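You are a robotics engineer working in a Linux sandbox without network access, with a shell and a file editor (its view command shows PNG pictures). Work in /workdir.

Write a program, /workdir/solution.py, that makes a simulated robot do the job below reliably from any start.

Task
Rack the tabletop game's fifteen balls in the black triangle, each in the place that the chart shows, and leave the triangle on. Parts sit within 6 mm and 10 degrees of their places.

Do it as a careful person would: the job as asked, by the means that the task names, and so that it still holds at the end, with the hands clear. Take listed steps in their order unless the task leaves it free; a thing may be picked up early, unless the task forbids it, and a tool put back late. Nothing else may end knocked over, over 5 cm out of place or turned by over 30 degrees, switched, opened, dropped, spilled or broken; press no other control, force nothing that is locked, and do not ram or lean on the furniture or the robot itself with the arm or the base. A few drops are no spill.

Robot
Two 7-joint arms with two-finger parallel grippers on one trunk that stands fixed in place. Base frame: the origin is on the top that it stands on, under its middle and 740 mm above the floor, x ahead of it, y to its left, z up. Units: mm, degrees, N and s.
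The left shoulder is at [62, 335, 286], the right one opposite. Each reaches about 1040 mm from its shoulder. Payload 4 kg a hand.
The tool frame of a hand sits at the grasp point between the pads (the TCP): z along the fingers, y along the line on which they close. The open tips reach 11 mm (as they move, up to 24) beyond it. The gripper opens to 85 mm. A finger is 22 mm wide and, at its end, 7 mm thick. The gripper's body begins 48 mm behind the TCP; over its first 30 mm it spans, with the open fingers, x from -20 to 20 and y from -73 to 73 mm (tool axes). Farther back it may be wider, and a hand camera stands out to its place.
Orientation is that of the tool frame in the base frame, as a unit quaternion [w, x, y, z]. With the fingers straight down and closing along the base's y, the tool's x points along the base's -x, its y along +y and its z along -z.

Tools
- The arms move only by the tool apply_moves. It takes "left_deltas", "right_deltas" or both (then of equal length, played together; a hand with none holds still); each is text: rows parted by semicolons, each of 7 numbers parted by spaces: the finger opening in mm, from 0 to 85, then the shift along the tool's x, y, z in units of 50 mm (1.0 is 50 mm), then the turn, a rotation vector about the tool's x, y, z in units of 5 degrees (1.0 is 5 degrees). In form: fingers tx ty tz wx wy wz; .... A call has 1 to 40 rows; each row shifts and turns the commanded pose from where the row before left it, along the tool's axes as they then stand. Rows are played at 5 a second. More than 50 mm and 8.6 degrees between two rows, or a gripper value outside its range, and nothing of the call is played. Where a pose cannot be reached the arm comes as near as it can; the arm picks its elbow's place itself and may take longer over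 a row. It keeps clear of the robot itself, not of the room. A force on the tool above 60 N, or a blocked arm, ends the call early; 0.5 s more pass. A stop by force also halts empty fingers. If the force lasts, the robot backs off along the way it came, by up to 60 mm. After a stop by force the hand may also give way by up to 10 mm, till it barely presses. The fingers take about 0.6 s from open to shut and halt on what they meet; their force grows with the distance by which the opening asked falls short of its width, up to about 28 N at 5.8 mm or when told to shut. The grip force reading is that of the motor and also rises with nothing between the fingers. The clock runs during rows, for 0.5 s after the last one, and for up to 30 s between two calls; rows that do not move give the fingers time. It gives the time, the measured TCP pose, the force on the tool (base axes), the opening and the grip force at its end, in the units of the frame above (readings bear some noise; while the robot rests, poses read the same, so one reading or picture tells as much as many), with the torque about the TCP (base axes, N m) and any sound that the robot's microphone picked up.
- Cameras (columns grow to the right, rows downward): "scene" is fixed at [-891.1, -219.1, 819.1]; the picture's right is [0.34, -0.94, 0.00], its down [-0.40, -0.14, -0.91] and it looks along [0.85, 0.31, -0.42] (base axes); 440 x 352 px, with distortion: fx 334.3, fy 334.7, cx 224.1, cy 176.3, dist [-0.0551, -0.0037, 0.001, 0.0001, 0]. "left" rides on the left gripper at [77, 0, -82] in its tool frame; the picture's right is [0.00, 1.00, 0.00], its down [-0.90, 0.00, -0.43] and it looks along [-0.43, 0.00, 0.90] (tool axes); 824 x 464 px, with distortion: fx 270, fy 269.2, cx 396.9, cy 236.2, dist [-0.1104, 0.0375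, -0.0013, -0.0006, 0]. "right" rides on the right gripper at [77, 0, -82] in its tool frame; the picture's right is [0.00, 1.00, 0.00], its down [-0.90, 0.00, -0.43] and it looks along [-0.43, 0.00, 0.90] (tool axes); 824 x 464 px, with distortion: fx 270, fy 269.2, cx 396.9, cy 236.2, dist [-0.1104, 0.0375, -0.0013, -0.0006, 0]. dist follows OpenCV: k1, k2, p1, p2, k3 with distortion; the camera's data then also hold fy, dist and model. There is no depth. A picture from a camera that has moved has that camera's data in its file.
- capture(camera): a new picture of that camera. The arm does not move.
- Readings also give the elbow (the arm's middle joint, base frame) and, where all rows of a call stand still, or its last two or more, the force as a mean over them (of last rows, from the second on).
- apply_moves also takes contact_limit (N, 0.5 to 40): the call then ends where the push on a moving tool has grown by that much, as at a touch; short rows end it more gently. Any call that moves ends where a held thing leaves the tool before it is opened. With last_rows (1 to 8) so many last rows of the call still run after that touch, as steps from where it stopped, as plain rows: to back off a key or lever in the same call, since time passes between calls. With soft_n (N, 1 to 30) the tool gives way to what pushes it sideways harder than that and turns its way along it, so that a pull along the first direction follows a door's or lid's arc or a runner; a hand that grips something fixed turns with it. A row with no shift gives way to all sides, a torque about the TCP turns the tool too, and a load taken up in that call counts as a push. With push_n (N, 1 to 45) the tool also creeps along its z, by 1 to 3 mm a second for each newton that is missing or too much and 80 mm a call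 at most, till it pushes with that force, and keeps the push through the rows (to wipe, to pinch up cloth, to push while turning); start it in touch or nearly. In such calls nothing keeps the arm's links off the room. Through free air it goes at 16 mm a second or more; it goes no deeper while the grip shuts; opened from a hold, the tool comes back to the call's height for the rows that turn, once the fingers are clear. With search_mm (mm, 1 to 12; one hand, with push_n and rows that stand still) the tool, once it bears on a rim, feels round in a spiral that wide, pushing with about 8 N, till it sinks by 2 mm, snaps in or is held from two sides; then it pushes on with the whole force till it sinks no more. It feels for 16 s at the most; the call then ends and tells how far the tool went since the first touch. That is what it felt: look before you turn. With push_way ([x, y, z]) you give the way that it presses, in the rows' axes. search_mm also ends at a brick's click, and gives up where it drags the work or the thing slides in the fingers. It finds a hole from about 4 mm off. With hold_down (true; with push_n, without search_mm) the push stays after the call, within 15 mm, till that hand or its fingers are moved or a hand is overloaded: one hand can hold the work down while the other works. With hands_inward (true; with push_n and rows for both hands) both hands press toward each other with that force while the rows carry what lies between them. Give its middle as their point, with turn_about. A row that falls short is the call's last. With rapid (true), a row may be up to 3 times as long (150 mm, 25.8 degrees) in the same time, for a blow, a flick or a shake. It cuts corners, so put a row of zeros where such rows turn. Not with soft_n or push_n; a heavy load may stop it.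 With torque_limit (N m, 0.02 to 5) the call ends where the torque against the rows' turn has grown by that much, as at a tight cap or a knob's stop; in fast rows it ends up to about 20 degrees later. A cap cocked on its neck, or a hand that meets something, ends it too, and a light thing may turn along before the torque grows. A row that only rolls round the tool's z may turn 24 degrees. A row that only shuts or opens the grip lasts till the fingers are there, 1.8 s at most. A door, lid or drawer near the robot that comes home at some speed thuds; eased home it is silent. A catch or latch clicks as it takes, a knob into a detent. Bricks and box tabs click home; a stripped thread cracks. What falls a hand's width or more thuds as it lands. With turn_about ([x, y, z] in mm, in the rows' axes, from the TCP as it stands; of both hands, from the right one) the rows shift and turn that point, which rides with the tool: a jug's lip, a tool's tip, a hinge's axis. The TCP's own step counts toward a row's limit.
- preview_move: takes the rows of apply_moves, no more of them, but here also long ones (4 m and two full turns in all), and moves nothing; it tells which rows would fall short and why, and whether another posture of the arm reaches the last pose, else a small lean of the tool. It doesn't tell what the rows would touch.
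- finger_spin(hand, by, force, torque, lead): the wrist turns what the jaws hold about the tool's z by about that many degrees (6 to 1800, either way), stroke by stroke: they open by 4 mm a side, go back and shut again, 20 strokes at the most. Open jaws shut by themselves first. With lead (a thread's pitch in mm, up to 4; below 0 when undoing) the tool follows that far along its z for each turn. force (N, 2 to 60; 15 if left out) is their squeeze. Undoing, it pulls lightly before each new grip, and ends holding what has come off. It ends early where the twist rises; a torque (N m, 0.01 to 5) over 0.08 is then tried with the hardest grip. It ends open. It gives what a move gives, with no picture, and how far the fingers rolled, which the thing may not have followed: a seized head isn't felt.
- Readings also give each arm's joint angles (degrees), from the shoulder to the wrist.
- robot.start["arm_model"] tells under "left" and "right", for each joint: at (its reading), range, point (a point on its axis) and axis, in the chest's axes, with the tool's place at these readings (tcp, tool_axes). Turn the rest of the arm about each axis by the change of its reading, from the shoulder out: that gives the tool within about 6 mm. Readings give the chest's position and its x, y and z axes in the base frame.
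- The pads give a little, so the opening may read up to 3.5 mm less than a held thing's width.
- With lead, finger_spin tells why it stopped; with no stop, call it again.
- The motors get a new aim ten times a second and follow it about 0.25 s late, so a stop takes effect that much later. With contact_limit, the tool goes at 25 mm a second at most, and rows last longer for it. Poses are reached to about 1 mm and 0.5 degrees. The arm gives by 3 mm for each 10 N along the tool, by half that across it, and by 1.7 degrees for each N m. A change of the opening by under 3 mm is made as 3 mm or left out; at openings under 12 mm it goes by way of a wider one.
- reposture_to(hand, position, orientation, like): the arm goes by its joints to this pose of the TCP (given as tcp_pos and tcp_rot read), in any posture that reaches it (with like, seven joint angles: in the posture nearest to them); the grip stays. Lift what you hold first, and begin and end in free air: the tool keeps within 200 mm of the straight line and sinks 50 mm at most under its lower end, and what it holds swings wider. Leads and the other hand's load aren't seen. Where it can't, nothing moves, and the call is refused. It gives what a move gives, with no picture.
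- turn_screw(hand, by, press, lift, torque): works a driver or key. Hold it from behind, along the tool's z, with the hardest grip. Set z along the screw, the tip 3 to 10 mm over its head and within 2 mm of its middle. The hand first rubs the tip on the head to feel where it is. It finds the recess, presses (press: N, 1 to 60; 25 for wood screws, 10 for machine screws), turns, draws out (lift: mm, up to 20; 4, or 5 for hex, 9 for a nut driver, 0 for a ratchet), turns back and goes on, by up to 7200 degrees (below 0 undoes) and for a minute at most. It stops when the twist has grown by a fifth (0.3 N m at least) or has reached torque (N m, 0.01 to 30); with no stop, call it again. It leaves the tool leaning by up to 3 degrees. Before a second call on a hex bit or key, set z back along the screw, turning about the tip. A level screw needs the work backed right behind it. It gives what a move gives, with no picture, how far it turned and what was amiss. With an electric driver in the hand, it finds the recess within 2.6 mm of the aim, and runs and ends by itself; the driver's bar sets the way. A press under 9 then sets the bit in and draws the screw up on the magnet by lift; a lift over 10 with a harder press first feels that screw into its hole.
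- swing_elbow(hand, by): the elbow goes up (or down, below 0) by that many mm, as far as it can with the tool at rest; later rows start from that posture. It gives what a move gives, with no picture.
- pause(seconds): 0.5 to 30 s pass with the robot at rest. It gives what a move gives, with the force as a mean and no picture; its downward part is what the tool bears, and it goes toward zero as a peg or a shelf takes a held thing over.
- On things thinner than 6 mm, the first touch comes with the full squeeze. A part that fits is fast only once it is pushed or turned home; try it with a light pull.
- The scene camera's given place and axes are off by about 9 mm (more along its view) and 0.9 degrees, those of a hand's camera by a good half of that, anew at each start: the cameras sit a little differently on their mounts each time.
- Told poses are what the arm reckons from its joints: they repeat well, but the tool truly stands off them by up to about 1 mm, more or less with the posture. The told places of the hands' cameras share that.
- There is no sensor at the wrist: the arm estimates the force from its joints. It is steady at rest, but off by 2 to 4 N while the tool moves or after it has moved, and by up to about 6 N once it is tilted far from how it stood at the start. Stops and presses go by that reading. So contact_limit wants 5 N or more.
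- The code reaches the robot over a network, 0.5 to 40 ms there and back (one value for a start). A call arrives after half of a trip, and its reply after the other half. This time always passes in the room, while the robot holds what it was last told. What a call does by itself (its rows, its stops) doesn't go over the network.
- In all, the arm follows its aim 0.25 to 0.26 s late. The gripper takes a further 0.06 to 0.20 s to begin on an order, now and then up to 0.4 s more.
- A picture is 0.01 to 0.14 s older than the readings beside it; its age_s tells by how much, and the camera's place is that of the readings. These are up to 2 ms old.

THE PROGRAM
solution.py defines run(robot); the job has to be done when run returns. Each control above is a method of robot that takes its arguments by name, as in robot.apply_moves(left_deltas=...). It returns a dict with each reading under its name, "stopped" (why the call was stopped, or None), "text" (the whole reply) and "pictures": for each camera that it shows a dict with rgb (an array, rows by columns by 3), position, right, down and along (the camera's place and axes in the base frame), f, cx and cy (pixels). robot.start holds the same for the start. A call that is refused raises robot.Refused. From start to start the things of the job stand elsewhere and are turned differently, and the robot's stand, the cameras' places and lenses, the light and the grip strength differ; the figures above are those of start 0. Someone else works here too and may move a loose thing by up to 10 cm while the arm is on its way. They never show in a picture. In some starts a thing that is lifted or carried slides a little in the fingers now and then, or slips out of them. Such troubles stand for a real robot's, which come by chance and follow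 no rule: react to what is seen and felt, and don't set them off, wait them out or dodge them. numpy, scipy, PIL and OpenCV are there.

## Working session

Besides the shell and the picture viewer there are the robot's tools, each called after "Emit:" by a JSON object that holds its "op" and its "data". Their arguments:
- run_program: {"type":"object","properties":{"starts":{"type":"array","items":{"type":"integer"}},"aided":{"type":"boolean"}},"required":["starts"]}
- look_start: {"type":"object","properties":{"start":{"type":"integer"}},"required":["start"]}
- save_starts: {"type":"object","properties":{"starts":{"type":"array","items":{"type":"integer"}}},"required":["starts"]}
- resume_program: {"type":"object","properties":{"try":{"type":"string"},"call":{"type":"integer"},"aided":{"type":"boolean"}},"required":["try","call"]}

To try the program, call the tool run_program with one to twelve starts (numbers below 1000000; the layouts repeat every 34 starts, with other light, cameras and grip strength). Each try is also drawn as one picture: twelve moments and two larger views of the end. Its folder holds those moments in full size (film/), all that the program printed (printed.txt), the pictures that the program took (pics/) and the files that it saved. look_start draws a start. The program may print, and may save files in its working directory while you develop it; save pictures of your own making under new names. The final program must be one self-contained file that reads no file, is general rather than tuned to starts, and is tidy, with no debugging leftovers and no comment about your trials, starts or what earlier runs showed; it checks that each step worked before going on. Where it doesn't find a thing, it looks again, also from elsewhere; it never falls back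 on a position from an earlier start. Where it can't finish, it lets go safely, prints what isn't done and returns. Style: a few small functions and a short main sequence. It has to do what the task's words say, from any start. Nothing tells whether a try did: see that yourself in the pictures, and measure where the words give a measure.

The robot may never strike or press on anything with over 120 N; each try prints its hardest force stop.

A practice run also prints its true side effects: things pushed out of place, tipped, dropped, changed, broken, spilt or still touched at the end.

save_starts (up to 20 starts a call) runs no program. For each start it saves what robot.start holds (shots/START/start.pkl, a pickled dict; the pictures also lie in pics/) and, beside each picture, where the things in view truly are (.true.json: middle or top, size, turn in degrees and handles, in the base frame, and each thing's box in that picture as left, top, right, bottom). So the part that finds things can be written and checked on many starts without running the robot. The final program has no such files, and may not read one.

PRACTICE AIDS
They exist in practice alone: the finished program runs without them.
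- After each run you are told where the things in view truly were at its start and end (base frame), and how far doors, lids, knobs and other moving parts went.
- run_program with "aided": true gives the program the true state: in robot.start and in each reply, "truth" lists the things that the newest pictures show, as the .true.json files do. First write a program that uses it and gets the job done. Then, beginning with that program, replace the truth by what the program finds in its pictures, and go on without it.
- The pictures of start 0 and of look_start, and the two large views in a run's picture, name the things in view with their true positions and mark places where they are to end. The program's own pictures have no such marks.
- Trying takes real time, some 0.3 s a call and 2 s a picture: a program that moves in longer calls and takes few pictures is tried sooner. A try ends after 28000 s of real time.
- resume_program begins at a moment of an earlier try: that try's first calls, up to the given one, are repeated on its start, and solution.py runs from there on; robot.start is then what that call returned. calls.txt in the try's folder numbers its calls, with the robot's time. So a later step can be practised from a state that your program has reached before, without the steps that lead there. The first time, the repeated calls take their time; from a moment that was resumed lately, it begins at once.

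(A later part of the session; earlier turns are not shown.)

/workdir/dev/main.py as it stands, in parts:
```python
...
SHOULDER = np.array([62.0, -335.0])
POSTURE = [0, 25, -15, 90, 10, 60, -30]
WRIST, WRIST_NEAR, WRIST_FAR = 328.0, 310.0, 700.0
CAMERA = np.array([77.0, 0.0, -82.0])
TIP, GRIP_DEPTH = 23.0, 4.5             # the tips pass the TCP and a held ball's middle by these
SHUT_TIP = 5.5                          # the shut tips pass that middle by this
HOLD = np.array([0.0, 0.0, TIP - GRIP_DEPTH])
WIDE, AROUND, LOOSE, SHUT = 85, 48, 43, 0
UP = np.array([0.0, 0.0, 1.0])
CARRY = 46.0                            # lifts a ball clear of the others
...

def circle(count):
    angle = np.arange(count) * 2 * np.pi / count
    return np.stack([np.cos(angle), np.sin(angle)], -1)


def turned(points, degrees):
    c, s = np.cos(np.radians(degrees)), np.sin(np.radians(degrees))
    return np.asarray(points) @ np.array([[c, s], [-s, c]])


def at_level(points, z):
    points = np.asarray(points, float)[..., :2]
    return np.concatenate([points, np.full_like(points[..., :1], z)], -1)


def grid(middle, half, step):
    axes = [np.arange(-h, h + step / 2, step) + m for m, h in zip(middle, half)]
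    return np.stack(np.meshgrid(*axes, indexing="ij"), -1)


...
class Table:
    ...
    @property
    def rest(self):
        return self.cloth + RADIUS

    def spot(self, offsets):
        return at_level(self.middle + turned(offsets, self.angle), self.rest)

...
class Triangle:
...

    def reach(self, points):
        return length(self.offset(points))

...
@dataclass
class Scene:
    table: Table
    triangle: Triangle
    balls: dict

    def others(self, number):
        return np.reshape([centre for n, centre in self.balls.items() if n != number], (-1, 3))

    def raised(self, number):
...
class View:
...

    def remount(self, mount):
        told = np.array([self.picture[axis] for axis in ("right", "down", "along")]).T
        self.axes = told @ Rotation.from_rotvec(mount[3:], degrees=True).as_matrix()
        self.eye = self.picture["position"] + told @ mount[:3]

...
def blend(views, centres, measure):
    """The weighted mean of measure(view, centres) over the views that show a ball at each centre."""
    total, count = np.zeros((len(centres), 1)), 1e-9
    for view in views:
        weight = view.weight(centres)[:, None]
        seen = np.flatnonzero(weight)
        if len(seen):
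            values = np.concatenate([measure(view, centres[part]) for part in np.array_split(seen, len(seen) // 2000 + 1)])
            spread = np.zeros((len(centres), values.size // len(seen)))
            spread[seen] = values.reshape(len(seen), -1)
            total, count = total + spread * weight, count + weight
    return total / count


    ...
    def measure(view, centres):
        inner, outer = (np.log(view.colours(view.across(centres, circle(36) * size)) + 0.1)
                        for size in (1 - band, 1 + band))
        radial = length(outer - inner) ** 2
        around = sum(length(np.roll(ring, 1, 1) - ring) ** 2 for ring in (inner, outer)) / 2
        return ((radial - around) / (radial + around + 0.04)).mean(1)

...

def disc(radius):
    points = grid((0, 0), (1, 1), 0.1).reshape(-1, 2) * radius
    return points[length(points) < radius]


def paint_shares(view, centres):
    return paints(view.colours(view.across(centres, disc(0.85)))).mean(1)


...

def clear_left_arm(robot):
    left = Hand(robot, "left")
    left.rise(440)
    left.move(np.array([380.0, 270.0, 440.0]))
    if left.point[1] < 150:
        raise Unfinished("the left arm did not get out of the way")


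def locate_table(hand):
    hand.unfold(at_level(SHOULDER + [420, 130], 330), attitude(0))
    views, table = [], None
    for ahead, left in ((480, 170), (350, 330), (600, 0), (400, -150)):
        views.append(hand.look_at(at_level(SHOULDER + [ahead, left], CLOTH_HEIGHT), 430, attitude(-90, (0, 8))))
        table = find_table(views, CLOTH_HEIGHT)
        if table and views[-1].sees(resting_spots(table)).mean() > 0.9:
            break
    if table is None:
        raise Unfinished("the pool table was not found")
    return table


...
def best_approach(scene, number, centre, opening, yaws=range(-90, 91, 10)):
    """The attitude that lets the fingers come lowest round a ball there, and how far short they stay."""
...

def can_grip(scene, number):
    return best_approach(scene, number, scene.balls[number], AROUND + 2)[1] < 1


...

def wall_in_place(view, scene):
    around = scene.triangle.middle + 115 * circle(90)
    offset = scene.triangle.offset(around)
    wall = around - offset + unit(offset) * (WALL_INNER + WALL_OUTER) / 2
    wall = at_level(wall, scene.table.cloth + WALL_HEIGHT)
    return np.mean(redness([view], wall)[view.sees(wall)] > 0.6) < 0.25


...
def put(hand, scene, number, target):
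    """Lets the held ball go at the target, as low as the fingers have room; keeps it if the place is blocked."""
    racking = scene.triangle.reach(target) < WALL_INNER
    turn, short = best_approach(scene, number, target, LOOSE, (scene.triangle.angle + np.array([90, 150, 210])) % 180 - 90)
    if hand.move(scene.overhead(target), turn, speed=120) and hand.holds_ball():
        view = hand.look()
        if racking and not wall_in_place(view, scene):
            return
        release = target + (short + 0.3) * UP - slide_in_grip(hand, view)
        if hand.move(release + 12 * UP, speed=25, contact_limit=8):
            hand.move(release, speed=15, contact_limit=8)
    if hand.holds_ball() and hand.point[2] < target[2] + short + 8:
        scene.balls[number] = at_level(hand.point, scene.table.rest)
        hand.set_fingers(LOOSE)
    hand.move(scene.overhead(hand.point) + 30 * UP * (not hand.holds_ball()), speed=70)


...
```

View /workdir/start0/pics/000_right.png

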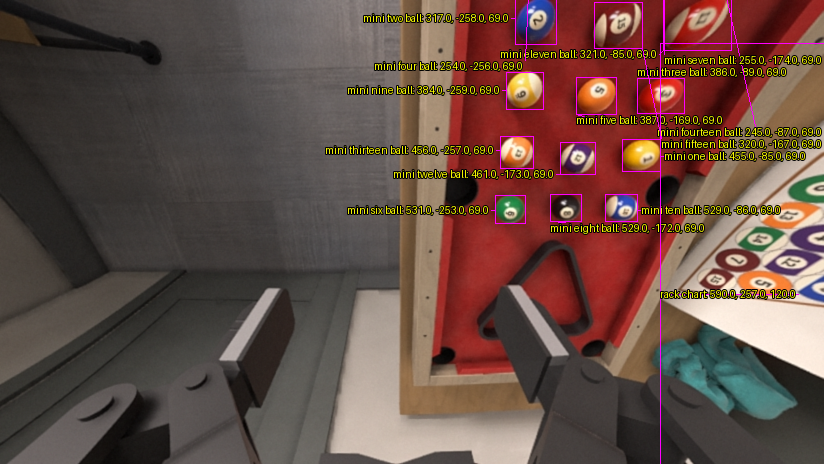

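```bash
cd /workdir; cp dev/main.py dev/main_v4.py; python3 - <<'EOF'
p='dev/main.py'; s=open(p).read()
def sub(a,b):
    global s
    assert s.count(a)==1,(s.count(a),a)
    s=s.replace(a,b)
def doc(sig,text):
    line=[l for l in s.splitlines() if l.strip().startswith(sig)]
    assert len(line)==1,(sig,line)
    ind=' '*(len(line[0])-len(line[0].lstrip())+4)
    sub(line[0]+'\n',line[0]+'\n'+ind+'"""'+text+'"""\n')
sub('''WRIST, WRIST_NEAR, WRIST_FAR = 328.0, 310.0, 700.0
CAMERA = np.array([77.0, 0.0, -82.0])
''','''WRIST = 328.0                           # from the wrist to a held ball
WRIST_NEAR, WRIST_FAR = 310.0, 700.0    # its easy range about the shoulder, seen from above
CAMERA = np.array([77.0, 0.0, -82.0])   # in the tool frame
''')
sub('POSTURE = [0, 25, -15, 90, 10, 60, -30]\n','POSTURE = [0, 25, -15, 90, 10, 60, -30]  # elbow up\n')
sub('WIDE, AROUND, LOOSE, SHUT = 85, 48, 43, 0\n','WIDE, AROUND, LOOSE, SHUT = 85, 48, 43, 0       # openings to look, to pick, to let go and to hold\n')
doc('def circle(','Points evenly round the unit circle.')
doc('def turned(','Points of the plane, turned about its origin.')
doc('def at_level(','The points at the height z.')
doc('def grid(','Points in steps through the box that reaches half from the middle.')
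doc('def rest(','Height of the middle of a ball on the cloth.')
doc('def spot(','The middles of balls at these offsets, along and across, from the middle of the cloth.')
doc('def reach(','Length of that way.')
doc('class Scene:','What one survey has shown; the balls map numbers to centres.')
doc('def remount(','The mount is a shift and a turn of the camera, in its own axes.')
doc('def disc(','Offsets that fill a disc.')
doc('def paint_shares(',"How much of each ball's face has each paint.")
doc('def clear_left_arm(','Takes the left hand up and aside.')
doc('def locate_table(','Looks over the bench until the whole game has been seen.')
doc('def wall_in_place(',"Whether the view still shows the triangle's wall where the survey found it.")
doc('def can_grip(','Whether the fingers have room round the ball.')
sub('''            values = np.concatenate([measure(view, centres[part]) for part in np.array_split(seen, len(seen) // 2000 + 1)])
''','''            parts = np.array_split(seen, len(seen) // 2000 + 1)
            values = np.concatenate([measure(view, centres[part]) for part in parts])
''')
sub('''    turn, short = best_approach(scene, number, target, LOOSE, (scene.triangle.angle + np.array([90, 150, 210])) % 180 - 90)
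''','''    yaws = (scene.triangle.angle + np.array([90, 150, 210])) % 180 - 90
    turn, short = best_approach(scene, number, target, LOOSE, yaws)
''')
open(p,'w').write(s)
EOF
awk 'length>120{print FILENAME": "FNR": "length}' dev/main.py; wc -l dev/main.py; python3 - <<'EOF'
import ast,re
src=open('/workdir/dev/main.py').read(); t=ast.parse(src)
names=[n.name for n in ast.walk(t) if isinstance(n,(ast.FunctionDef,ast.ClassDef))]+[x.id for n in t.body if isinstance(n,ast.Assign) for x in ast.walk(n.targets[0]) if isinstance(x,ast.Name)]
print('unused',[n for n in names if len(re.findall(r'\b'+n+r'\b',src))<2])
EOF
sed -n 575,850p dev/main.py
```

```text
845 dev/main.py
unused ['run']
    """Takes the left hand up and aside."""
    left = Hand(robot, "left")
    left.rise(440)
    left.move(np.array([380.0, 270.0, 440.0]))
    if left.point[1] < 150:
        raise Unfinished("the left arm did not get out of the way")


def locate_table(hand):
    """Looks over the bench until the whole game has been seen."""
    hand.unfold(at_level(SHOULDER + [420, 130], 330), attitude(0))
    views, table = [], None
    for ahead, left in ((480, 170), (350, 330), (600, 0), (400, -150)):
        views.append(hand.look_at(at_level(SHOULDER + [ahead, left], CLOTH_HEIGHT), 430, attitude(-90, (0, 8))))
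        table = find_table(views, CLOTH_HEIGHT)
        if table and views[-1].sees(resting_spots(table)).mean() > 0.9:
            break
    if table is None:
        raise Unfinished("the pool table was not found")
    return table


def locate_chart(hand, table):
    """Looks along the bench beside the game until the chart has been read."""
    for distance, lean in ((380, 50), (330, 42)):
        for along in (60, 160, -60, -180, 280):
            target = at_level(table.spot([along, table.half[1] + 190]), 95)
            chart = read_chart(hand.look_at(target, distance, attitude(-90, (0, lean))))
            if chart:
                return chart
    raise Unfinished("the chart could not be read")


def fit_mount(views, table, mount):
    """The mount and the cloth's height with which the views agree best on the balls, and whether they do."""
    found = [find_balls([view], table, resting_spots(table)) for view in views]
    sightings = [(view, n, view.pixels(balls[n])) for view, balls in zip(views, found) for n in balls]
    known = [np.median([balls[n][:2] for balls in found if n in balls] or [table.middle], 0) for n in range(1, 16)]

    def misses(guess):
        centres = at_level(guess[7:].reshape(-1, 2), guess[6])
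        for view in views:
            view.remount(guess[:6])
        return np.concatenate([np.subtract(view.pixels(centres[n - 1]), pixel) for view, n, pixel in sightings]
                              + [guess[:6] / [20, 20, 20, 3, 3, 3]])

    fit = least_squares(misses, np.r_[mount, table.rest, np.ravel(known)], loss="cauchy", f_scale=0.7).x
    return fit[:6], fit[6] - RADIUS, len(sightings) >= 30 and np.median(abs(misses(fit))) < 1


def calibrate(hand, table):
    """Finds the camera's true mount and the cloth's height from the same balls seen from many sides."""
    for aside in (0, -30, 30):
        views = [hand.look_at(table.spot([along, aside]), distance, attitude(yaw, lean))
                 for along, distance, yaw, lean in CALIBRATION_VIEWS]
        mount, cloth, _ = fit_mount(views, table, hand.mount)
        mount, cloth, agreed = fit_mount(views, replace(table, cloth=cloth), mount)
        if agreed:
            hand.mount, table = mount, find_table(views, cloth) or replace(table, cloth=cloth)
            return Scene(table, find_triangle(views, table), find_balls(views, table, resting_spots(table)))
    raise Unfinished("the camera could not be calibrated")


def look_over(hand, table, rack, aside):
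    """Views from above that cover the whole cloth, the first one close over the rack."""
    eyes = [rack + [10, aside / 3, 215], rack + [-100, aside, 280],
            table.spot([-40, aside]) + 280 * UP, table.spot([-180, aside]) + 290 * UP]
    views = [hand.look_from(eye, attitude(aside / 5, (lean, 0))) for eye, lean in zip(eyes, (17, 17, 14, 0))]
    if abs(hand.joints[2] - POSTURE[2]) > 45:
        hand.unfold(at_level(SHOULDER + [350, 130], 300), attitude(0))
    return views


def survey(hand, scene):
    """Finds the table, the triangle and the balls anew, looking from elsewhere while something is missing."""
    table, triangle, best = scene.table, scene.triangle, None
    for aside in (0, 60, -60, 20):
        rack = at_level(triangle.middle, table.rest) if triangle else table.spot([table.half[0] / 2, 0])
        views = look_over(hand, table, rack, aside)
        seen = find_table(views, table.cloth)
        table = seen if seen and length(seen.middle - table.middle) > 20 else table
        triangle = find_triangle(views, table)
        if triangle and length(triangle.middle - rack[:2]) < 40:
            now = Scene(table, triangle, find_balls(views, table, resting_spots(table, triangle), scene.balls))
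            now.settle()
            if len(now.balls) == 15 or any(map(now.raised, now.balls)):
                return now
            best = now if best is None or len(now.balls) >= len(best.balls) else best
    if best is None or not best.balls:
        raise Unfinished("the triangle and the balls were not found")
    return best


def best_approach(scene, number, centre, opening, yaws=range(-90, 91, 10)):
    """The attitude that lets the fingers come lowest round a ball there, and how far short they stay."""
    finger = np.array([[x, side * y, GRIP_DEPTH - back] for x in np.linspace(-11, 11, 9) for side in (-1, 1)
                       for y in np.linspace(RADIUS, opening / 2 + 7, 5) for back in (0, 12)])

    def shortfall(yaw):
        points = centre + reaching(centre, yaw).apply(finger)
        return max(0.0, (scene.height(points, number) - points[:, 2]).max())

    yaw = min(yaws, key=lambda yaw: shortfall(yaw) + abs(yaw) / 100)
    return reaching(centre, yaw), shortfall(yaw)


def can_grip(scene, number):
    """Whether the fingers have room round the ball."""
    return best_approach(scene, number, scene.balls[number], AROUND + 2)[1] < 1


def pick(hand, scene, number):
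    """Grips and lifts the ball after a last look at it; tells whether it is in the hand."""
    centre = scene.balls[number]
    turn, short = best_approach(scene, number, centre, AROUND + 2)
    hand.move(scene.overhead(centre) + 10 * UP, turn, AROUND)
    near = at_level(grid(centre[:2], (9, 9), 3).reshape(-1, 2), centre[2])
    seen = find_balls([hand.look()], replace(scene.table, cloth=centre[2] - RADIUS), near)
    seen = [ball for n, ball in seen.items() if n % 8 == number % 8 and length(ball - centre) < 6]
    if seen and hand.move(seen[0] + short * UP, speed=25, contact_limit=10):
        hand.set_fingers(SHUT)
        if not hand.holds_ball():
            hand.set_fingers(AROUND)
    hand.move(scene.overhead(hand.point), speed=80)
    return hand.holds_ball()


def wall_in_place(view, scene):
    """Whether the view still shows the triangle's wall where the survey found it."""
    around = scene.triangle.middle + 115 * circle(90)
    offset = scene.triangle.offset(around)
    wall = around - offset + unit(offset) * (WALL_INNER + WALL_OUTER) / 2
    wall = at_level(wall, scene.table.cloth + WALL_HEIGHT)
    return np.mean(redness([view], wall)[view.sees(wall)] > 0.6) < 0.25


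def slide_in_grip(hand, view):
    """How far the held ball has slid across the pads, beyond what the camera can be wrong by."""
    axes = hand.turn.as_matrix().T[[0, 2]]
    across = axes[0] @ (pinpoint([view], hand.point, (7, 7), axes) - hand.point)
    return axes[0] * (across - np.clip(across, -2, 2))


def put(hand, scene, number, target):
    """Lets the held ball go at the target, as low as the fingers have room; keeps it if the place is blocked."""
    racking = scene.triangle.reach(target) < WALL_INNER
    yaws = (scene.triangle.angle + np.array([90, 150, 210])) % 180 - 90
    turn, short = best_approach(scene, number, target, LOOSE, yaws)
    if hand.move(scene.overhead(target), turn, speed=120) and hand.holds_ball():
        view = hand.look()
        if racking and not wall_in_place(view, scene):
            return
        release = target + (short + 0.3) * UP - slide_in_grip(hand, view)
        if hand.move(release + 12 * UP, speed=25, contact_limit=8):
            hand.move(release, speed=15, contact_limit=8)
    if hand.holds_ball() and hand.point[2] < target[2] + short + 8:
        scene.balls[number] = at_level(hand.point, scene.table.rest)
        hand.set_fingers(LOOSE)
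    hand.move(scene.overhead(hand.point) + 30 * UP * (not hand.holds_ball()), speed=70)


def parking(scene, number):
    """The nearest spot on the open cloth with room all round."""
    spots = resting_spots(scene.table)
    room = np.min([scene.gap(spots, number), scene.table.room(spots) - 45, scene.triangle.reach(spots) - 55], 0)
    return spots[(np.minimum(room, 28) - length(spots - scene.balls[number]) / 100).argmax()]


def carry(hand, scene, number, target=None):
    """Takes the ball to the target, or to the open cloth if there is none or it proves to be blocked."""
    if pick(hand, scene, number) and target is not None:
        put(hand, scene, number, target)
    if hand.holds_ball():
        put(hand, scene, number, parking(scene, number))
    let_go(hand)


def let_go(hand):
    """Sets down, where the hand is, a ball that it still holds."""
    if hand.holds_ball():
        hand.move(at_level(hand.point, CLOTH_HEIGHT + RADIUS + 1), speed=25, contact_limit=8)
        hand.set_fingers(LOOSE)
        hand.rise(hand.point[2] + CARRY + 30, speed=70)


def roll(hand, scene, number, way):
    """Presses the ball down on the cloth with the shut fingertips and rolls it that way."""
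    centre = at_level(scene.balls[number], scene.table.rest)
    turn = reaching(centre, (np.degrees(np.arctan2(way[1], way[0])) + 90) % 180 - 90)
    along = way - turn.apply(UP) * (turn.apply(UP) @ way)
    start = centre - turn.apply(UP) * (RADIUS + SHUT_TIP) - along / 2
    hand.move(scene.overhead(start), turn, SHUT)
    if hand.move(start, speed=20, contact_limit=14):
        hand.move(start, push_n=7)
        if length(hand.point - start) < 5:
            hand.move(hand.point + way + along, speed=12, push_n=7)
    hand.move(scene.overhead(hand.point) + 30 * UP, speed=40)


def free_rolls(scene, number):
    """The ways that the ball can be rolled without shoving anything."""
    ways = at_level(np.concatenate([circle(36) * reach for reach in np.arange(3, STROKE + 1)]), 0)
    path = scene.balls[number] + ways[:, None] * np.linspace(0, 1, 5)[:, None]
    cut = scene.cut(path, number)
    return ways[cut.max(1) <= np.maximum(cut[:, 0], 1.0)]


def tidy(hand, scene, targets, strays):
    """One step toward order among the balls that lie in the triangle but not in their places."""
    miss = {n: length((targets[n] - scene.balls[n])[:2]) for n in strays}
    top = max(strays, key=lambda n: scene.balls[n][2])
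    if scene.raised(top):
        if can_grip(scene, top):
            return carry(hand, scene, top)
        return roll(hand, scene, top, np.zeros(3))
    far = [n for n in strays if miss[n] > 2 * STROKE and can_grip(scene, n)]
    if far:
        return carry(hand, scene, far[0])
    rolls = [(n, way) for n in strays for way in free_rolls(scene, n)]
    gains = [miss[n] - length(targets[n] - scene.balls[n] - way) for n, way in rolls]
    if max(gains, default=0) > 2.5:
        return roll(hand, scene, *rolls[np.argmax(gains)])
    free = [n for n in strays + list(reversed(targets)) if scene.in_triangle(n) and can_grip(scene, n)]
    if not free:
        raise Unfinished(f"balls {strays} are shut in at wrong places")
    return carry(hand, scene, free[0])


def fetch(hand, scene, number, target):
    """Racks the ball, unless a neighbour has to make way for the fingers first."""
    neighbours = [n for n, centre in scene.balls.items() if length(centre - scene.balls[number]) < 3 * RADIUS
                  and not scene.in_triangle(n) and can_grip(scene, n)]
    if neighbours and number not in neighbours:
        carry(hand, scene, neighbours[0])
    else:
        carry(hand, scene, number, target)


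def rack_balls(hand, scene, chart):
    """Looks and does the next useful thing until every ball is seen in its place."""
    tries = Counter()
    for steps_left in range(MOST_STEPS, -1, -1):
        scene = survey(hand, scene)
        targets = dict(zip(chart, at_level(scene.triangle.places(), scene.table.rest)))
        astray = [n for n in chart if n in scene.balls and length(scene.balls[n] - targets[n]) > TOLERANCE]
        strays = [n for n in astray if scene.in_triangle(n)]
        waiting = [n for n in astray if tries[n] < MOST_TRIES]
        if not (strays or waiting) or not steps_left:
            break
        if strays:
            tidy(hand, scene, targets, strays)
        else:
            tries[waiting[0]] += 1
            fetch(hand, scene, waiting[0], targets[waiting[0]])
    left = sorted(astray + [n for n in chart if n not in scene.balls])
    if left:
        raise Unfinished(f"balls {left} are not in their places")


def run(robot):
    hand = Hand(robot, "right")
    try:
        clear_left_arm(robot)
        table = locate_table(hand)
        chart = locate_chart(hand, table)
        rack_balls(hand, calibrate(hand, table), chart)
        print("Done: all fifteen balls are in their places.")
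    except (Unfinished, robot.Refused) as trouble:
        print("Not done:", trouble)
    let_go(hand)
    hand.rise(250)
```

```bash
cd /workdir; cp dev/main.py solution.py; python3 -c "
import random
random.seed(7)
for ls in ([0,4,5,6,7,10,11,12,13,14,16,17],[19,21,22,23,24,25,26,27,28,30,31,3]):
    print([34*random.randrange(100,29000)+l for l in ls])"; python3 -c "import solution"
```

```text
[364174, 171466, 443263, 728592, 57195, 84092, 918385, 600418, 108269, 410802, 652680, 68017]
[568737, 242611, 45174, 99167, 486530, 469293, 81252, 271551, 104476, 617334, 476371, 69227]
```

Emit:
{"op": "run_program", "data": {"starts": [364174,171466,443263,728592,57195,84092,918385,600418,108269,410802,652680,68017], "aided": false}}

```text
start 364174: the program ran to its end; ended at 463 s after 317 calls; force stops 0; side effects: none; picture: runs/017_start364174/film.png
truly, at the start (base frame, mm): mini one ball middle [455.0, -85.0, 69.0], turned 26.0 degrees; mini nine ball middle [384.0, -259.0, 69.0], turned 32.0 degrees; mini two ball middle [317.0, -258.0, 69.0], turned 34.0 degrees; mini three ball middle [386.0, -89.0, 69.0], turned -9.0 degrees; mini eight ball middle [528.0, -173.0, 69.0], turned 17.0 degrees; mini ten ball middle [529.0, -86.0, 69.0], turned -4.0 degrees; mini eleven ball middle [321.0, -86.0, 69.0], turned -4.0 degrees; mini four ball middle [254.0, -256.0, 69.0], turned 5.0 degrees; mini twelve ball middle [461.0, -173.0, 69.0], turned -18.0 degrees; mini five ball middle [387.0, -169.0, 69.0], turned -29.0 degrees; mini six ball middle [531.0, -253.0, 69.0], turned -3.0 degrees; mini thirteen ball middle [456.0, -257.0, 69.0], turned -17.0 degrees; mini fourteen ball middle [245.0, -87.0, 69.0], turned -9.0 degrees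; mini seven ball middle [255.0, -174.0, 69.0], turned -1.0 degrees; mini fifteen ball middle [320.0, -167.0, 69.0], turned 15.0 degrees; rack chart middle [590.0, 257.0, 120.0], turned -15.0 degrees
truly, at the end (base frame, mm): mini one ball middle [611.0, -165.0, 69.0], turned 26.0 degrees; mini nine ball middle [644.0, -184.0, 69.0], turned 92.0 degrees; mini two ball middle [643.0, -145.0, 69.0], turned -28.0 degrees; mini three ball middle [677.0, -204.0, 69.0], turned -9.0 degrees; mini eight ball middle [678.0, -163.0, 69.0], turned -40.0 degrees; mini ten ball middle [678.0, -125.0, 69.0], turned -3.0 degrees; mini eleven ball middle [712.0, -222.0, 69.0], turned 57.0 degrees; mini twelve ball middle [711.0, -144.0, 69.0], turned -18.0 degrees; mini five ball middle [711.0, -106.0, 69.0], turned -89.0 degrees; mini six ball middle [745.0, -241.0, 69.0], turned -63.0 degrees; mini thirteen ball middle [746.0, -203.0, 69.0], turned -77.0 degrees; mini fifteen ball middle [745.0, -88.0, 69.0], turned 74.0 degrees; tabletop pool game middle [510.0, -165.0, 38.0], turned 0.0 degrees; rack chart middle [590.0, 257.0, 120.0], turned -15.0 degrees
Done: all fifteen balls are in their places.

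start 171466: the program ran to its end; ended at 466 s after 330 calls; force stops 0; side effects: none; picture: runs/017_start171466/film.png
truly, at the start (base frame, mm): mini one ball middle [455.0, -85.0, 69.0], turned 26.0 degrees; mini nine ball middle [384.0, -259.0, 69.0], turned 32.0 degrees; mini two ball middle [317.0, -258.0, 69.0], turned 34.0 degrees; mini three ball middle [386.0, -89.0, 69.0], turned -9.0 degrees; mini eight ball middle [529.0, -172.0, 69.0], turned 17.0 degrees; mini ten ball middle [529.0, -86.0, 69.0], turned -3.0 degrees; mini eleven ball middle [321.0, -85.0, 69.0], turned -4.0 degrees; mini four ball middle [254.0, -256.0, 69.0], turned 5.0 degrees; mini twelve ball middle [461.0, -173.0, 69.0], turned -18.0 degrees; mini five ball middle [387.0, -169.0, 69.0], turned -29.0 degrees; mini six ball middle [531.0, -253.0, 69.0], turned -3.0 degrees; mini thirteen ball middle [456.0, -257.0, 69.0], turned -17.0 degrees; mini fourteen ball middle [245.0, -87.0, 69.0], turned -9.0 degrees; mini seven ball middle [255.0, -174.0, 69.0], turned -1.0 degrees; mini fifteen ball middle [320.0, -167.0, 69.0], turned 15.0 degrees; rack chart middle [552.0, 230.0, 120.0], turned -14.0 degrees
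truly, at the end (base frame, mm): mini one ball middle [612.0, -165.0, 69.0], turned 26.0 degrees; mini nine ball middle [645.0, -185.0, 69.0], turned 93.0 degrees; mini two ball middle [644.0, -145.0, 69.0], turned -26.0 degrees; mini three ball middle [679.0, -204.0, 69.0], turned -10.0 degrees; mini eight ball middle [678.0, -164.0, 69.0], turned 18.0 degrees; mini ten ball middle [678.0, -125.0, 69.0], turned -3.0 degrees; mini eleven ball middle [713.0, -222.0, 69.0], turned 56.0 degrees; mini twelve ball middle [712.0, -145.0, 69.0], turned -18.0 degrees; mini five ball middle [712.0, -106.0, 69.0], turned -89.0 degrees; mini six ball middle [745.0, -242.0, 69.0], turned -63.0 degrees; mini thirteen ball middle [746.0, -203.0, 69.0], turned -78.0 degrees; mini fifteen ball middle [745.0, -88.0, 69.0], turned 75.0 degrees; tabletop pool game middle [510.0, -165.0, 38.0], turned 0.0 degrees; rack chart middle [552.0, 230.0, 120.0], turned -14.0 degrees
Done: all fifteen balls are in their places.

start 443263: the program ran to its end; ended at 468 s after 317 calls; force stops 0; side effects: none; picture: runs/017_start443263/film.png
truly, at the start (base frame, mm): mini one ball middle [455.0, -85.0, 69.0], turned 26.0 degrees; mini nine ball middle [384.0, -259.0, 69.0], turned 32.0 degrees; mini two ball middle [317.0, -258.0, 69.0], turned 34.0 degrees; mini three ball middle [386.0, -89.0, 69.0], turned -9.0 degrees; mini eight ball middle [529.0, -172.0, 69.0], turned 17.0 degrees; mini ten ball middle [529.0, -86.0, 69.0], turned -3.0 degrees; mini eleven ball middle [321.0, -85.0, 69.0], turned -4.0 degrees; mini four ball middle [254.0, -256.0, 69.0], turned 5.0 degrees; mini twelve ball middle [461.0, -173.0, 69.0], turned -18.0 degrees; mini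 five ball middle [387.0, -169.0, 69.0], turned -29.0 degrees; mini six ball middle [531.0, -253.0, 69.0], turned -3.0 degrees; mini thirteen ball middle [456.0, -257.0, 69.0], turned -17.0 degrees; mini fourteen ball middle [245.0, -87.0, 69.0], turned -9.0 degrees; mini seven ball middle [255.0, -174.0, 69.0], turned -1.0 degrees; mini fifteen ball middle [320.0, -167.0, 69.0], turned 15.0 degrees; rack chart middle [592.0, 255.0, 120.0], turned 7.0 degrees
truly, at the end (base frame, mm): mini one ball middle [611.0, -165.0, 69.0], turned 26.0 degrees; mini nine ball middle [644.0, -183.0, 69.0], turned 92.0 degrees; mini two ball middle [643.0, -145.0, 69.0], turned -30.0 degrees; mini three ball middle [678.0, -205.0, 69.0], turned -10.0 degrees; mini eight ball middle [678.0, -163.0, 69.0], turned 76.0 degrees; mini ten ball middle [678.0, -125.0, 69.0], turned -3.0 degrees; mini eleven ball middle [712.0, -222.0, 69.0], turned 56.0 degrees; mini four ball middle [712.0, -183.0, 69.0], turned 63.0 degrees; mini twelve ball middle [711.0, -145.0, 69.0], turned -18.0 degrees; mini five ball middle [711.0, -106.0, 69.0], turned -89.0 degrees; mini six ball middle [745.0, -242.0, 69.0], turned -63.0 degrees; mini thirteen ball middle [745.0, -203.0, 69.0], turned -77.0 degrees; mini fourteen ball middle [745.0, -164.0, 69.0], turned -9.0 degrees; mini seven ball middle [745.0, -126.0, 69.0], turned 59.0 degrees; mini fifteen ball middle [744.0, -87.0, 69.0], turned 74.0 degrees; tabletop pool game middle [510.0, -165.0, 38.0], turned 0.0 degrees
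Done: all fifteen balls are in their places.

start 728592: the program ran to its end; ended at 458 s after 317 calls; force stops 0; side effects: none; picture: runs/017_start728592/film.png
truly, at the start (base frame, mm): mini one ball middle [455.0, -85.0, 69.0], turned 26.0 degrees; mini nine ball middle [384.0, -259.0, 69.0], turned 32.0 degrees; mini two ball middle [317.0, -258.0, 69.0], turned 34.0 degrees; mini three ball middle [386.0, -89.0, 69.0], turned -9.0 degrees; mini eight ball middle [529.0, -172.0, 69.0], turned 17.0 degrees; mini ten ball middle [529.0, -86.0, 69.0], turned -3.0 degrees; mini eleven ball middle [321.0, -85.0, 69.0], turned -4.0 degrees; mini four ball middle [254.0, -256.0, 69.0], turned 5.0 degrees; mini twelve ball middle [461.0, -173.0, 69.0], turned -18.0 degrees; mini five ball middle [387.0, -169.0, 69.0], turned -29.0 degrees; mini six ball middle [531.0, -253.0, 69.0], turned -3.0 degrees; mini thirteen ball middle [456.0, -257.0, 69.0], turned -17.0 degrees; mini fourteen ball middle [245.0, -87.0, 69.0], turned -9.0 degrees; mini seven ball middle [255.0, -174.0, 69.0], turned -1.0 degrees; mini fifteen ball middle [320.0, -167.0, 69.0], turned 15.0 degrees; tabletop pool game middle [510.0, -165.0, 38.0], turned 0.0 degrees
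truly, at the end (base frame, mm): mini one ball middle [611.0, -165.0, 69.0], turned 27.0 degrees; mini nine ball middle [644.0, -185.0, 69.0], turned 91.0 degrees; mini two ball middle [643.0, -145.0, 69.0], turned -25.0 degrees; mini three ball middle [677.0, -204.0, 69.0], turned -9.0 degrees; mini eight ball middle [678.0, -166.0, 69.0], turned 15.0 degrees; mini ten ball middle [678.0, -126.0, 69.0], turned -2.0 degrees; mini eleven ball middle [711.0, -223.0, 69.0], turned 57.0 degrees; mini four ball middle [712.0, -185.0, 69.0], turned 65.0 degrees; mini twelve ball middle [712.0, -145.0, 69.0], turned -18.0 degrees; mini five ball middle [711.0, -107.0, 69.0], turned -89.0 degrees; mini six ball middle [744.0, -242.0, 69.0], turned -64.0 degrees; mini thirteen ball middle [745.0, -204.0, 69.0], turned -77.0 degrees; mini fourteen ball middle [746.0, -165.0, 69.0], turned -7.0 degrees; mini seven ball middle [745.0, -126.0, 69.0], turned 58.0 degrees; mini fifteen ball middle [745.0, -88.0, 69.0], turned 75.0 degrees; tabletop pool game middle [510.0, -165.0, 38.0], turned 0.0 degrees
Done: all fifteen balls are in their places.

start 57195: the program ran to its end; ended at 461 s after 317 calls; force stops 0; side effects: none; picture: runs/017_start57195/film.png
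truly, at the start (base frame, mm): mini one ball middle [455.0, -85.0, 69.0], turned 26.0 degrees; mini nine ball middle [384.0, -259.0, 69.0], turned 32.0 degrees; mini two ball middle [317.0, -258.0, 69.0], turned 34.0 degrees; mini three ball middle [386.0, -89.0, 69.0], turned -9.0 degrees; mini eight ball middle [528.0, -173.0, 69.0], turned 17.0 degrees; mini ten ball middle [529.0, -86.0, 69.0], turned -4.0 degrees; mini eleven ball middle [321.0, -86.0, 69.0], turned -4.0 degrees; mini four ball middle [254.0, -256.0, 69.0], turned 5.0 degrees; mini twelve ball middle [461.0, -173.0, 69.0], turned -18.0 degrees; mini five ball middle [387.0, -169.0, 69.0], turned -29.0 degrees; mini six ball middle [531.0, -253.0, 69.0], turned -3.0 degrees; mini thirteen ball middle [456.0, -257.0, 69.0], turned -17.0 degrees; mini fourteen ball middle [245.0, -87.0, 69.0], turned -9.0 degrees; mini seven ball middle [255.0, -174.0, 69.0], turned -1.0 degrees; mini fifteen ball middle [320.0, -167.0, 69.0], turned 15.0 degrees; tabletop pool game middle [510.0, -165.0, 38.0], turned 0.0 degrees
truly, at the end (base frame, mm): mini one ball middle [611.0, -165.0, 69.0], turned 26.0 degrees; mini nine ball middle [644.0, -185.0, 69.0], turned 92.0 degrees; mini two ball middle [644.0, -146.0, 69.0], turned -25.0 degrees; mini three ball middle [679.0, -205.0, 69.0], turned -9.0 degrees; mini eight ball middle [677.0, -166.0, 69.0], turned -43.0 degrees; mini ten ball middle [678.0, -128.0, 69.0], turned -4.0 degrees; mini eleven ball middle [711.0, -224.0, 69.0], turned 56.0 degrees; mini four ball middle [712.0, -185.0, 69.0], turned 63.0 degrees; mini twelve ball middle [712.0, -146.0, 69.0], turned -19.0 degrees; mini five ball middle [711.0, -108.0, 69.0], turned -89.0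 degrees; mini six ball middle [745.0, -241.0, 69.0], turned -64.0 degrees; mini thirteen ball middle [745.0, -203.0, 69.0], turned -77.0 degrees; mini fourteen ball middle [745.0, -165.0, 69.0], turned -9.0 degrees; mini seven ball middle [745.0, -127.0, 69.0], turned 59.0 degrees; mini fifteen ball middle [744.0, -88.0, 69.0], turned 75.0 degrees; tabletop pool game middle [510.0, -165.0, 38.0], turned 0.0 degrees
Done: all fifteen balls are in their places.

start 84092: the program ran to its end; ended at 459 s after 317 calls; force stops 0; side effects: none; picture: runs/017_start84092/film.png
truly, at the start (base frame, mm): mini one ball middle [505.0, -85.0, 69.0], turned 26.0 degrees; mini nine ball middle [434.0, -259.0, 69.0], turned 32.0 degrees; mini two ball middle [367.0, -258.0, 69.0], turned 34.0 degrees; mini three ball middle [436.0, -89.0, 69.0], turned -9.0 degrees; mini eight ball middle [579.0, -172.0, 69.0], turned 17.0 degrees; mini ten ball middle [579.0, -86.0, 69.0], turned -3.0 degrees; mini eleven ball middle [371.0, -85.0, 69.0], turned -4.0 degrees; mini four ball middle [304.0, -256.0, 69.0], turned 5.0 degrees; mini twelve ball middle [511.0, -173.0, 69.0], turned -18.0 degrees; mini five ball middle [437.0, -169.0, 69.0], turned -29.0 degrees; mini six ball middle [581.0, -253.0, 69.0], turned -3.0 degrees; mini thirteen ball middle [506.0, -257.0, 69.0], turned -17.0 degrees; mini fourteen ball middle [295.0, -86.0, 69.0], turned -9.0 degrees; mini seven ball middle [305.0, -174.0, 69.0], turned -1.0 degrees; mini fifteen ball middle [370.0, -167.0, 69.0], turned 15.0 degrees; tabletop pool game middle [560.0, -165.0, 38.0], turned 0.0 degrees
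truly, at the end (base frame, mm): mini one ball middle [661.0, -164.0, 69.0], turned 25.0 degrees; mini nine ball middle [694.0, -183.0, 69.0], turned 91.0 degrees; mini two ball middle [694.0, -144.0, 69.0], turned -25.0 degrees; mini three ball middle [727.0, -203.0, 69.0], turned -9.0 degrees; mini eight ball middle [728.0, -164.0, 69.0], turned 18.0 degrees; mini ten ball middle [727.0, -125.0, 69.0], turned -3.0 degrees; mini eleven ball middle [761.0, -221.0, 69.0], turned 56.0 degrees; mini four ball middle [763.0, -183.0, 69.0], turned 64.0 degrees; mini twelve ball middle [762.0, -145.0, 69.0], turned -18.0 degrees; mini five ball middle [762.0, -106.0, 69.0], turned -89.0 degrees; mini six ball middle [795.0, -241.0, 69.0], turned -63.0 degrees; mini thirteen ball middle [796.0, -202.0, 69.0], turned -77.0 degrees; mini fourteen ball middle [796.0, -164.0, 69.0], turned -9.0 degrees; mini seven ball middle [796.0, -126.0, 69.0], turned 60.0 degrees; mini fifteen ball middle [795.0, -88.0, 69.0], turned 75.0 degrees; tabletop pool game middle [560.0, -165.0, 38.0], turned 0.0 degrees
Done: all fifteen balls are in their places.

start 918385: the program ran to its end; ended at 472 s after 330 calls; force stops 0; side effects: none; picture: runs/017_start918385/film.png
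truly, at the start (base frame, mm): mini one ball middle [505.0, -85.0, 69.0], turned 26.0 degrees; mini nine ball middle [434.0, -259.0, 69.0], turned 32.0 degrees; mini two ball middle [367.0, -258.0, 69.0], turned 34.0 degrees; mini three ball middle [436.0, -89.0, 69.0], turned -9.0 degrees; mini eight ball middle [579.0, -172.0, 69.0], turned 17.0 degrees; mini ten ball middle [579.0, -86.0, 69.0], turned -3.0 degrees; mini eleven ball middle [371.0, -85.0, 69.0], turned -4.0 degrees; mini four ball middle [304.0, -256.0, 69.0], turned 5.0 degrees; mini twelve ball middle [511.0, -173.0, 69.0], turned -18.0 degrees; mini five ball middle [437.0, -169.0, 69.0], turned -29.0 degrees; mini six ball middle [581.0, -253.0, 69.0], turned -3.0 degrees; mini thirteen ball middle [506.0, -257.0, 69.0], turned -17.0 degrees; mini fourteen ball middle [295.0, -86.0, 69.0], turned -9.0 degrees; mini seven ball middle [305.0, -174.0, 69.0], turned -1.0 degrees; mini fifteen ball middle [370.0, -167.0, 69.0], turned 15.0 degrees; rack chart middle [649.0, 254.0, 120.0], turned 16.0 degrees
truly, at the end (base frame, mm): mini one ball middle [662.0, -163.0, 69.0], turned 24.0 degrees; mini nine ball middle [695.0, -182.0, 69.0], turned 95.0 degrees; mini two ball middle [696.0, -143.0, 69.0], turned -26.0 degrees; mini three ball middle [729.0, -203.0, 69.0], turned -9.0 degrees; mini eight ball middle [731.0, -163.0, 69.0], turned 17.0 degrees; mini ten ball middle [729.0, -125.0, 69.0], turned -3.0 degrees; mini eleven ball middle [762.0, -222.0, 69.0], turned 56.0 degrees; mini four ball middle [763.0, -184.0, 69.0], turned 64.0 degrees; mini twelve ball middle [764.0, -144.0, 69.0], turned -17.0 degrees; mini five ball middle [763.0, -106.0, 69.0], turned -88.0 degrees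; mini six ball middle [795.0, -241.0, 69.0], turned -63.0 degrees; mini thirteen ball middle [796.0, -203.0, 69.0], turned -77.0 degrees; mini fourteen ball middle [797.0, -165.0, 69.0], turned -10.0 degrees; mini seven ball middle [798.0, -126.0, 69.0], turned 57.0 degrees; mini fifteen ball middle [797.0, -88.0, 69.0], turned 74.0 degrees; tabletop pool game middle [560.0, -165.0, 38.0], turned 0.0 degrees
Done: all fifteen balls are in their places.

start 600418: the program ran to its end; ended at 454 s after 317 calls; force stops 0; side effects: none; picture: runs/017_start600418/film.png
truly, at the start (base frame, mm): mini one ball middle [455.0, -85.0, 69.0], turned 26.0 degrees; mini nine ball middle [384.0, -259.0, 69.0], turned 32.0 degrees; mini two ball middle [317.0, -258.0, 69.0], turned 34.0 degrees; mini three ball middle [386.0, -89.0, 69.0], turned -9.0 degrees; mini eight ball middle [529.0, -172.0, 69.0], turned 17.0 degrees; mini ten ball middle [529.0, -86.0, 69.0], turned -3.0 degrees; mini eleven ball middle [321.0, -85.0, 69.0], turned -4.0 degrees; mini four ball middle [254.0, -256.0, 69.0], turned 5.0 degrees; mini twelve ball middle [461.0, -173.0, 69.0], turned -18.0 degrees; mini five ball middle [387.0, -169.0, 69.0], turned -29.0 degrees; mini six ball middle [531.0, -253.0, 69.0], turned -3.0 degrees; mini thirteen ball middle [456.0, -257.0, 69.0], turned -17.0 degrees; mini fourteen ball middle [245.0, -87.0, 69.0], turned -9.0 degrees; mini seven ball middle [255.0, -174.0, 69.0], turned -1.0 degrees; mini fifteen ball middle [320.0, -167.0, 69.0], turned 15.0 degrees; rack chart middle [510.0, 232.0, 120.0], turned 8.0 degrees
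truly, at the end (base frame, mm): mini one ball middle [612.0, -166.0, 69.0], turned 27.0 degrees; mini nine ball middle [644.0, -185.0, 69.0], turned 92.0 degrees; mini two ball middle [644.0, -145.0, 69.0], turned -26.0 degrees; mini three ball middle [679.0, -205.0, 69.0], turned -9.0 degrees; mini eight ball middle [679.0, -167.0, 69.0], turned 16.0 degrees; mini ten ball middle [679.0, -125.0, 69.0], turned -4.0 degrees; mini eleven ball middle [713.0, -223.0, 69.0], turned 57.0 degrees; mini four ball middle [713.0, -184.0, 69.0], turned 65.0 degrees; mini twelve ball middle [712.0, -145.0, 69.0], turned -18.0 degrees; mini five ball middle [712.0, -106.0, 69.0], turned -89.0 degrees; mini six ball middle [746.0, -241.0, 69.0], turned -62.0 degrees; mini thirteen ball middle [746.0, -203.0, 69.0], turned -77.0 degrees; mini fourteen ball middle [746.0, -165.0, 69.0], turned -9.0 degrees; mini seven ball middle [746.0, -127.0, 69.0], turned 58.0 degrees; mini fifteen ball middle [745.0, -88.0, 69.0], turned 75.0 degrees; tabletop pool game middle [510.0, -165.0, 38.0], turned 0.0 degrees
Done: all fifteen balls are in their places.

start 108269: the program ran to its end; ended at 459 s after 317 calls; force stops 0; side effects: none; picture: runs/017_start108269/film.png
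truly, at the start (base frame, mm): mini one ball middle [455.0, -85.0, 69.0], turned 26.0 degrees; mini nine ball middle [384.0, -259.0, 69.0], turned 32.0 degrees; mini two ball middle [317.0, -258.0, 69.0], turned 34.0 degrees; mini three ball middle [386.0, -89.0, 69.0], turned -9.0 degrees; mini eight ball middle [529.0, -172.0, 69.0], turned 17.0 degrees; mini ten ball middle [529.0, -86.0, 69.0], turned -3.0 degrees; mini eleven ball middle [321.0, -85.0, 69.0], turned -4.0 degrees; mini four ball middle [254.0, -256.0, 69.0], turned 5.0 degrees; mini twelve ball middle [461.0, -173.0, 69.0], turned -18.0 degrees; mini five ball middle [387.0, -169.0, 69.0], turned -29.0 degrees; mini six ball middle [531.0, -253.0, 69.0], turned -3.0 degrees; mini thirteen ball middle [456.0, -257.0, 69.0], turned -17.0 degrees; mini fourteen ball middle [245.0, -87.0, 69.0], turned -9.0 degrees; mini seven ball middle [255.0, -174.0, 69.0], turned -1.0 degrees; mini fifteen ball middle [320.0, -167.0, 69.0], turned 15.0 degrees; rack chart middle [607.0, 213.0, 120.0], turned -6.0 degrees
truly, at the end (base frame, mm): mini one ball middle [611.0, -165.0, 69.0], turned 26.0 degrees; mini nine ball middle [644.0, -185.0, 69.0], turned 92.0 degrees; mini two ball middle [644.0, -145.0, 69.0], turned -26.0 degrees; mini three ball middle [678.0, -203.0, 69.0], turned -9.0 degrees; mini eight ball middle [678.0, -164.0, 69.0], turned 17.0 degrees; mini ten ball middle [677.0, -126.0, 69.0], turned -3.0 degrees; mini eleven ball middle [713.0, -222.0, 69.0], turned 56.0 degrees; mini twelve ball middle [712.0, -146.0, 69.0], turned -18.0 degrees; mini five ball middle [712.0, -107.0, 69.0], turned -89.0 degrees; mini six ball middle [746.0, -241.0, 69.0], turned -62.0 degrees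; mini thirteen ball middle [746.0, -203.0, 69.0], turned -77.0 degrees; mini fifteen ball middle [745.0, -88.0, 69.0], turned 75.0 degrees; tabletop pool game middle [510.0, -165.0, 38.0], turned 0.0 degrees
Done: all fifteen balls are in their places.

start 410802: the program ran to its end; ended at 451 s after 317 calls; force stops 0; side effects: none; picture: runs/017_start410802/film.png
truly, at the start (base frame, mm): mini one ball middle [455.0, -85.0, 69.0], turned 26.0 degrees; mini nine ball middle [384.0, -259.0, 69.0], turned 32.0 degrees; mini two ball middle [317.0, -258.0, 69.0], turned 34.0 degrees; mini three ball middle [386.0, -89.0, 69.0], turned -9.0 degrees; mini eight ball middle [528.0, -173.0, 69.0], turned 17.0 degrees; mini ten ball middle [529.0, -86.0, 69.0], turned -4.0 degrees; mini eleven ball middle [321.0, -86.0, 69.0], turned -4.0 degrees; mini four ball middle [254.0, -256.0, 69.0], turned 5.0 degrees; mini twelve ball middle [461.0, -173.0, 69.0], turned -18.0 degrees; mini five ball middle [387.0, -169.0, 69.0], turned -29.0 degrees; mini six ball middle [531.0, -253.0, 69.0], turned -3.0 degrees; mini thirteen ball middle [456.0, -257.0, 69.0], turned -17.0 degrees; mini fourteen ball middle [245.0, -87.0, 69.0], turned -9.0 degrees; mini seven ball middle [255.0, -174.0, 69.0], turned -1.0 degrees; mini fifteen ball middle [320.0, -167.0, 69.0], turned 15.0 degrees; tabletop pool game middle [510.0, -165.0, 38.0], turned 0.0 degrees
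truly, at the end (base frame, mm): mini one ball middle [611.0, -165.0, 69.0], turned 25.0 degrees; mini nine ball middle [644.0, -184.0, 69.0], turned 92.0 degrees; mini two ball middle [644.0, -145.0, 69.0], turned -25.0 degrees; mini three ball middle [678.0, -204.0, 69.0], turned -8.0 degrees; mini eight ball middle [677.0, -165.0, 69.0], turned 17.0 degrees; mini ten ball middle [677.0, -126.0, 69.0], turned -4.0 degrees; mini eleven ball middle [711.0, -223.0, 69.0], turned 56.0 degrees; mini four ball middle [712.0, -184.0, 69.0], turned 64.0 degrees; mini twelve ball middle [711.0, -146.0, 69.0], turned -18.0 degrees; mini five ball middle [711.0, -107.0, 69.0], turned -89.0 degrees; mini six ball middle [744.0, -242.0, 69.0], turned -63.0 degrees; mini thirteen ball middle [745.0, -204.0, 69.0], turned -77.0 degrees; mini fourteen ball middle [745.0, -165.0, 69.0], turned -8.0 degrees; mini seven ball middle [745.0, -127.0, 69.0], turned 58.0 degrees; mini fifteen ball middle [744.0, -88.0, 69.0], turned 75.0 degrees; tabletop pool game middle [510.0, -165.0, 38.0], turned 0.0 degrees
Done: all fifteen balls are in their places.

start 652680: the program ran to its end; ended at 468 s after 330 calls; force stops 0; side effects: none; picture: runs/017_start652680/film.png
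truly, at the start (base frame, mm): mini one ball middle [505.0, -85.0, 69.0], turned 26.0 degrees; mini nine ball middle [434.0, -259.0, 69.0], turned 32.0 degrees; mini two ball middle [367.0, -258.0, 69.0], turned 34.0 degrees; mini three ball middle [436.0, -89.0, 69.0], turned -9.0 degrees; mini eight ball middle [579.0, -172.0, 69.0], turned 17.0 degrees; mini ten ball middle [579.0, -86.0, 69.0], turned -3.0 degrees; mini eleven ball middle [371.0, -85.0, 69.0], turned -4.0 degrees; mini four ball middle [304.0, -256.0, 69.0], turned 5.0 degrees; mini twelve ball middle [511.0, -173.0, 69.0], turned -18.0 degrees; mini five ball middle [437.0, -169.0, 69.0], turned -29.0 degrees; mini six ball middle [581.0, -253.0, 69.0], turned -3.0 degrees; mini thirteen ball middle [506.0, -257.0, 69.0], turned -17.0 degrees; mini fourteen ball middle [295.0, -86.0, 69.0], turned -9.0 degrees; mini seven ball middle [305.0, -174.0, 69.0], turned -1.0 degrees; mini fifteen ball middle [370.0, -167.0, 69.0], turned 15.0 degrees; tabletop pool game middle [560.0, -165.0, 38.0], turned 0.0 degrees
truly, at the end (base frame, mm): mini one ball middle [663.0, -162.0, 69.0], turned 25.0 degrees; mini nine ball middle [695.0, -182.0, 69.0], turned 90.0 degrees; mini two ball middle [696.0, -143.0, 69.0], turned -26.0 degrees; mini three ball middle [728.0, -202.0, 69.0], turned -9.0 degrees; mini eight ball middle [731.0, -163.0, 69.0], turned 17.0 degrees; mini ten ball middle [729.0, -124.0, 69.0], turned -4.0 degrees; mini eleven ball middle [763.0, -222.0, 69.0], turned 57.0 degrees; mini four ball middle [763.0, -183.0, 69.0], turned 64.0 degrees; mini twelve ball middle [764.0, -144.0, 69.0], turned -17.0 degrees; mini five ball middle [764.0, -105.0, 69.0], turned -89.0 degrees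; mini six ball middle [796.0, -241.0, 69.0], turned -63.0 degrees; mini thirteen ball middle [796.0, -202.0, 69.0], turned -77.0 degrees; mini fourteen ball middle [796.0, -164.0, 69.0], turned -9.0 degrees; mini seven ball middle [798.0, -125.0, 69.0], turned 58.0 degrees; mini fifteen ball middle [797.0, -87.0, 69.0], turned 65.0 degrees; tabletop pool game middle [560.0, -165.0, 38.0], turned 0.0 degrees
Done: all fifteen balls are in their places.

start 68017: the program ran to its end; ended at 459 s after 317 calls; force stops 0; side effects: none; picture: runs/017_start68017/film.png
truly, at the start (base frame, mm): mini one ball middle [455.0, -85.0, 69.0], turned 26.0 degrees; mini nine ball middle [384.0, -259.0, 69.0], turned 32.0 degrees; mini two ball middle [317.0, -258.0, 69.0], turned 34.0 degrees; mini three ball middle [386.0, -89.0, 69.0], turned -9.0 degrees; mini eight ball middle [529.0, -172.0, 69.0], turned 17.0 degrees; mini ten ball middle [529.0, -86.0, 69.0], turned -3.0 degrees; mini eleven ball middle [321.0, -85.0, 69.0], turned -4.0 degrees; mini four ball middle [254.0, -256.0, 69.0], turned 5.0 degrees; mini twelve ball middle [461.0, -173.0, 69.0], turned -18.0 degrees; mini five ball middle [387.0, -169.0, 69.0], turned -29.0 degrees; mini six ball middle [531.0, -253.0, 69.0], turned -3.0 degrees; mini thirteen ball middle [456.0, -257.0, 69.0], turned -17.0 degrees; mini fourteen ball middle [245.0, -87.0, 69.0], turned -9.0 degrees; mini seven ball middle [255.0, -174.0, 69.0], turned -1.0 degrees; mini fifteen ball middle [320.0, -167.0, 69.0], turned 15.0 degrees; tabletop pool game middle [510.0, -165.0, 38.0], turned 0.0 degrees
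truly, at the end (base frame, mm): mini one ball middle [611.0, -164.0, 69.0], turned 26.0 degrees; mini nine ball middle [644.0, -184.0, 69.0], turned 92.0 degrees; mini two ball middle [644.0, -145.0, 69.0], turned -27.0 degrees; mini three ball middle [677.0, -204.0, 69.0], turned -10.0 degrees; mini eight ball middle [677.0, -164.0, 69.0], turned 17.0 degrees; mini ten ball middle [678.0, -125.0, 69.0], turned -3.0 degrees; mini eleven ball middle [711.0, -223.0, 69.0], turned 56.0 degrees; mini four ball middle [713.0, -184.0, 69.0], turned 63.0 degrees; mini twelve ball middle [712.0, -146.0, 69.0], turned -18.0 degrees; mini five ball middle [712.0, -107.0, 69.0], turned -88.0 degrees; mini six ball middle [744.0, -242.0, 69.0], turned -62.0 degrees; mini thirteen ball middle [746.0, -203.0, 69.0], turned -77.0 degrees; mini fourteen ball middle [745.0, -165.0, 69.0], turned -10.0 degrees; mini seven ball middle [746.0, -127.0, 69.0], turned 58.0 degrees; mini fifteen ball middle [745.0, -88.0, 69.0], turned 76.0 degrees; tabletop pool game middle [510.0, -165.0, 38.0], turned 0.0 degrees
Done: all fifteen balls are in their places.
```

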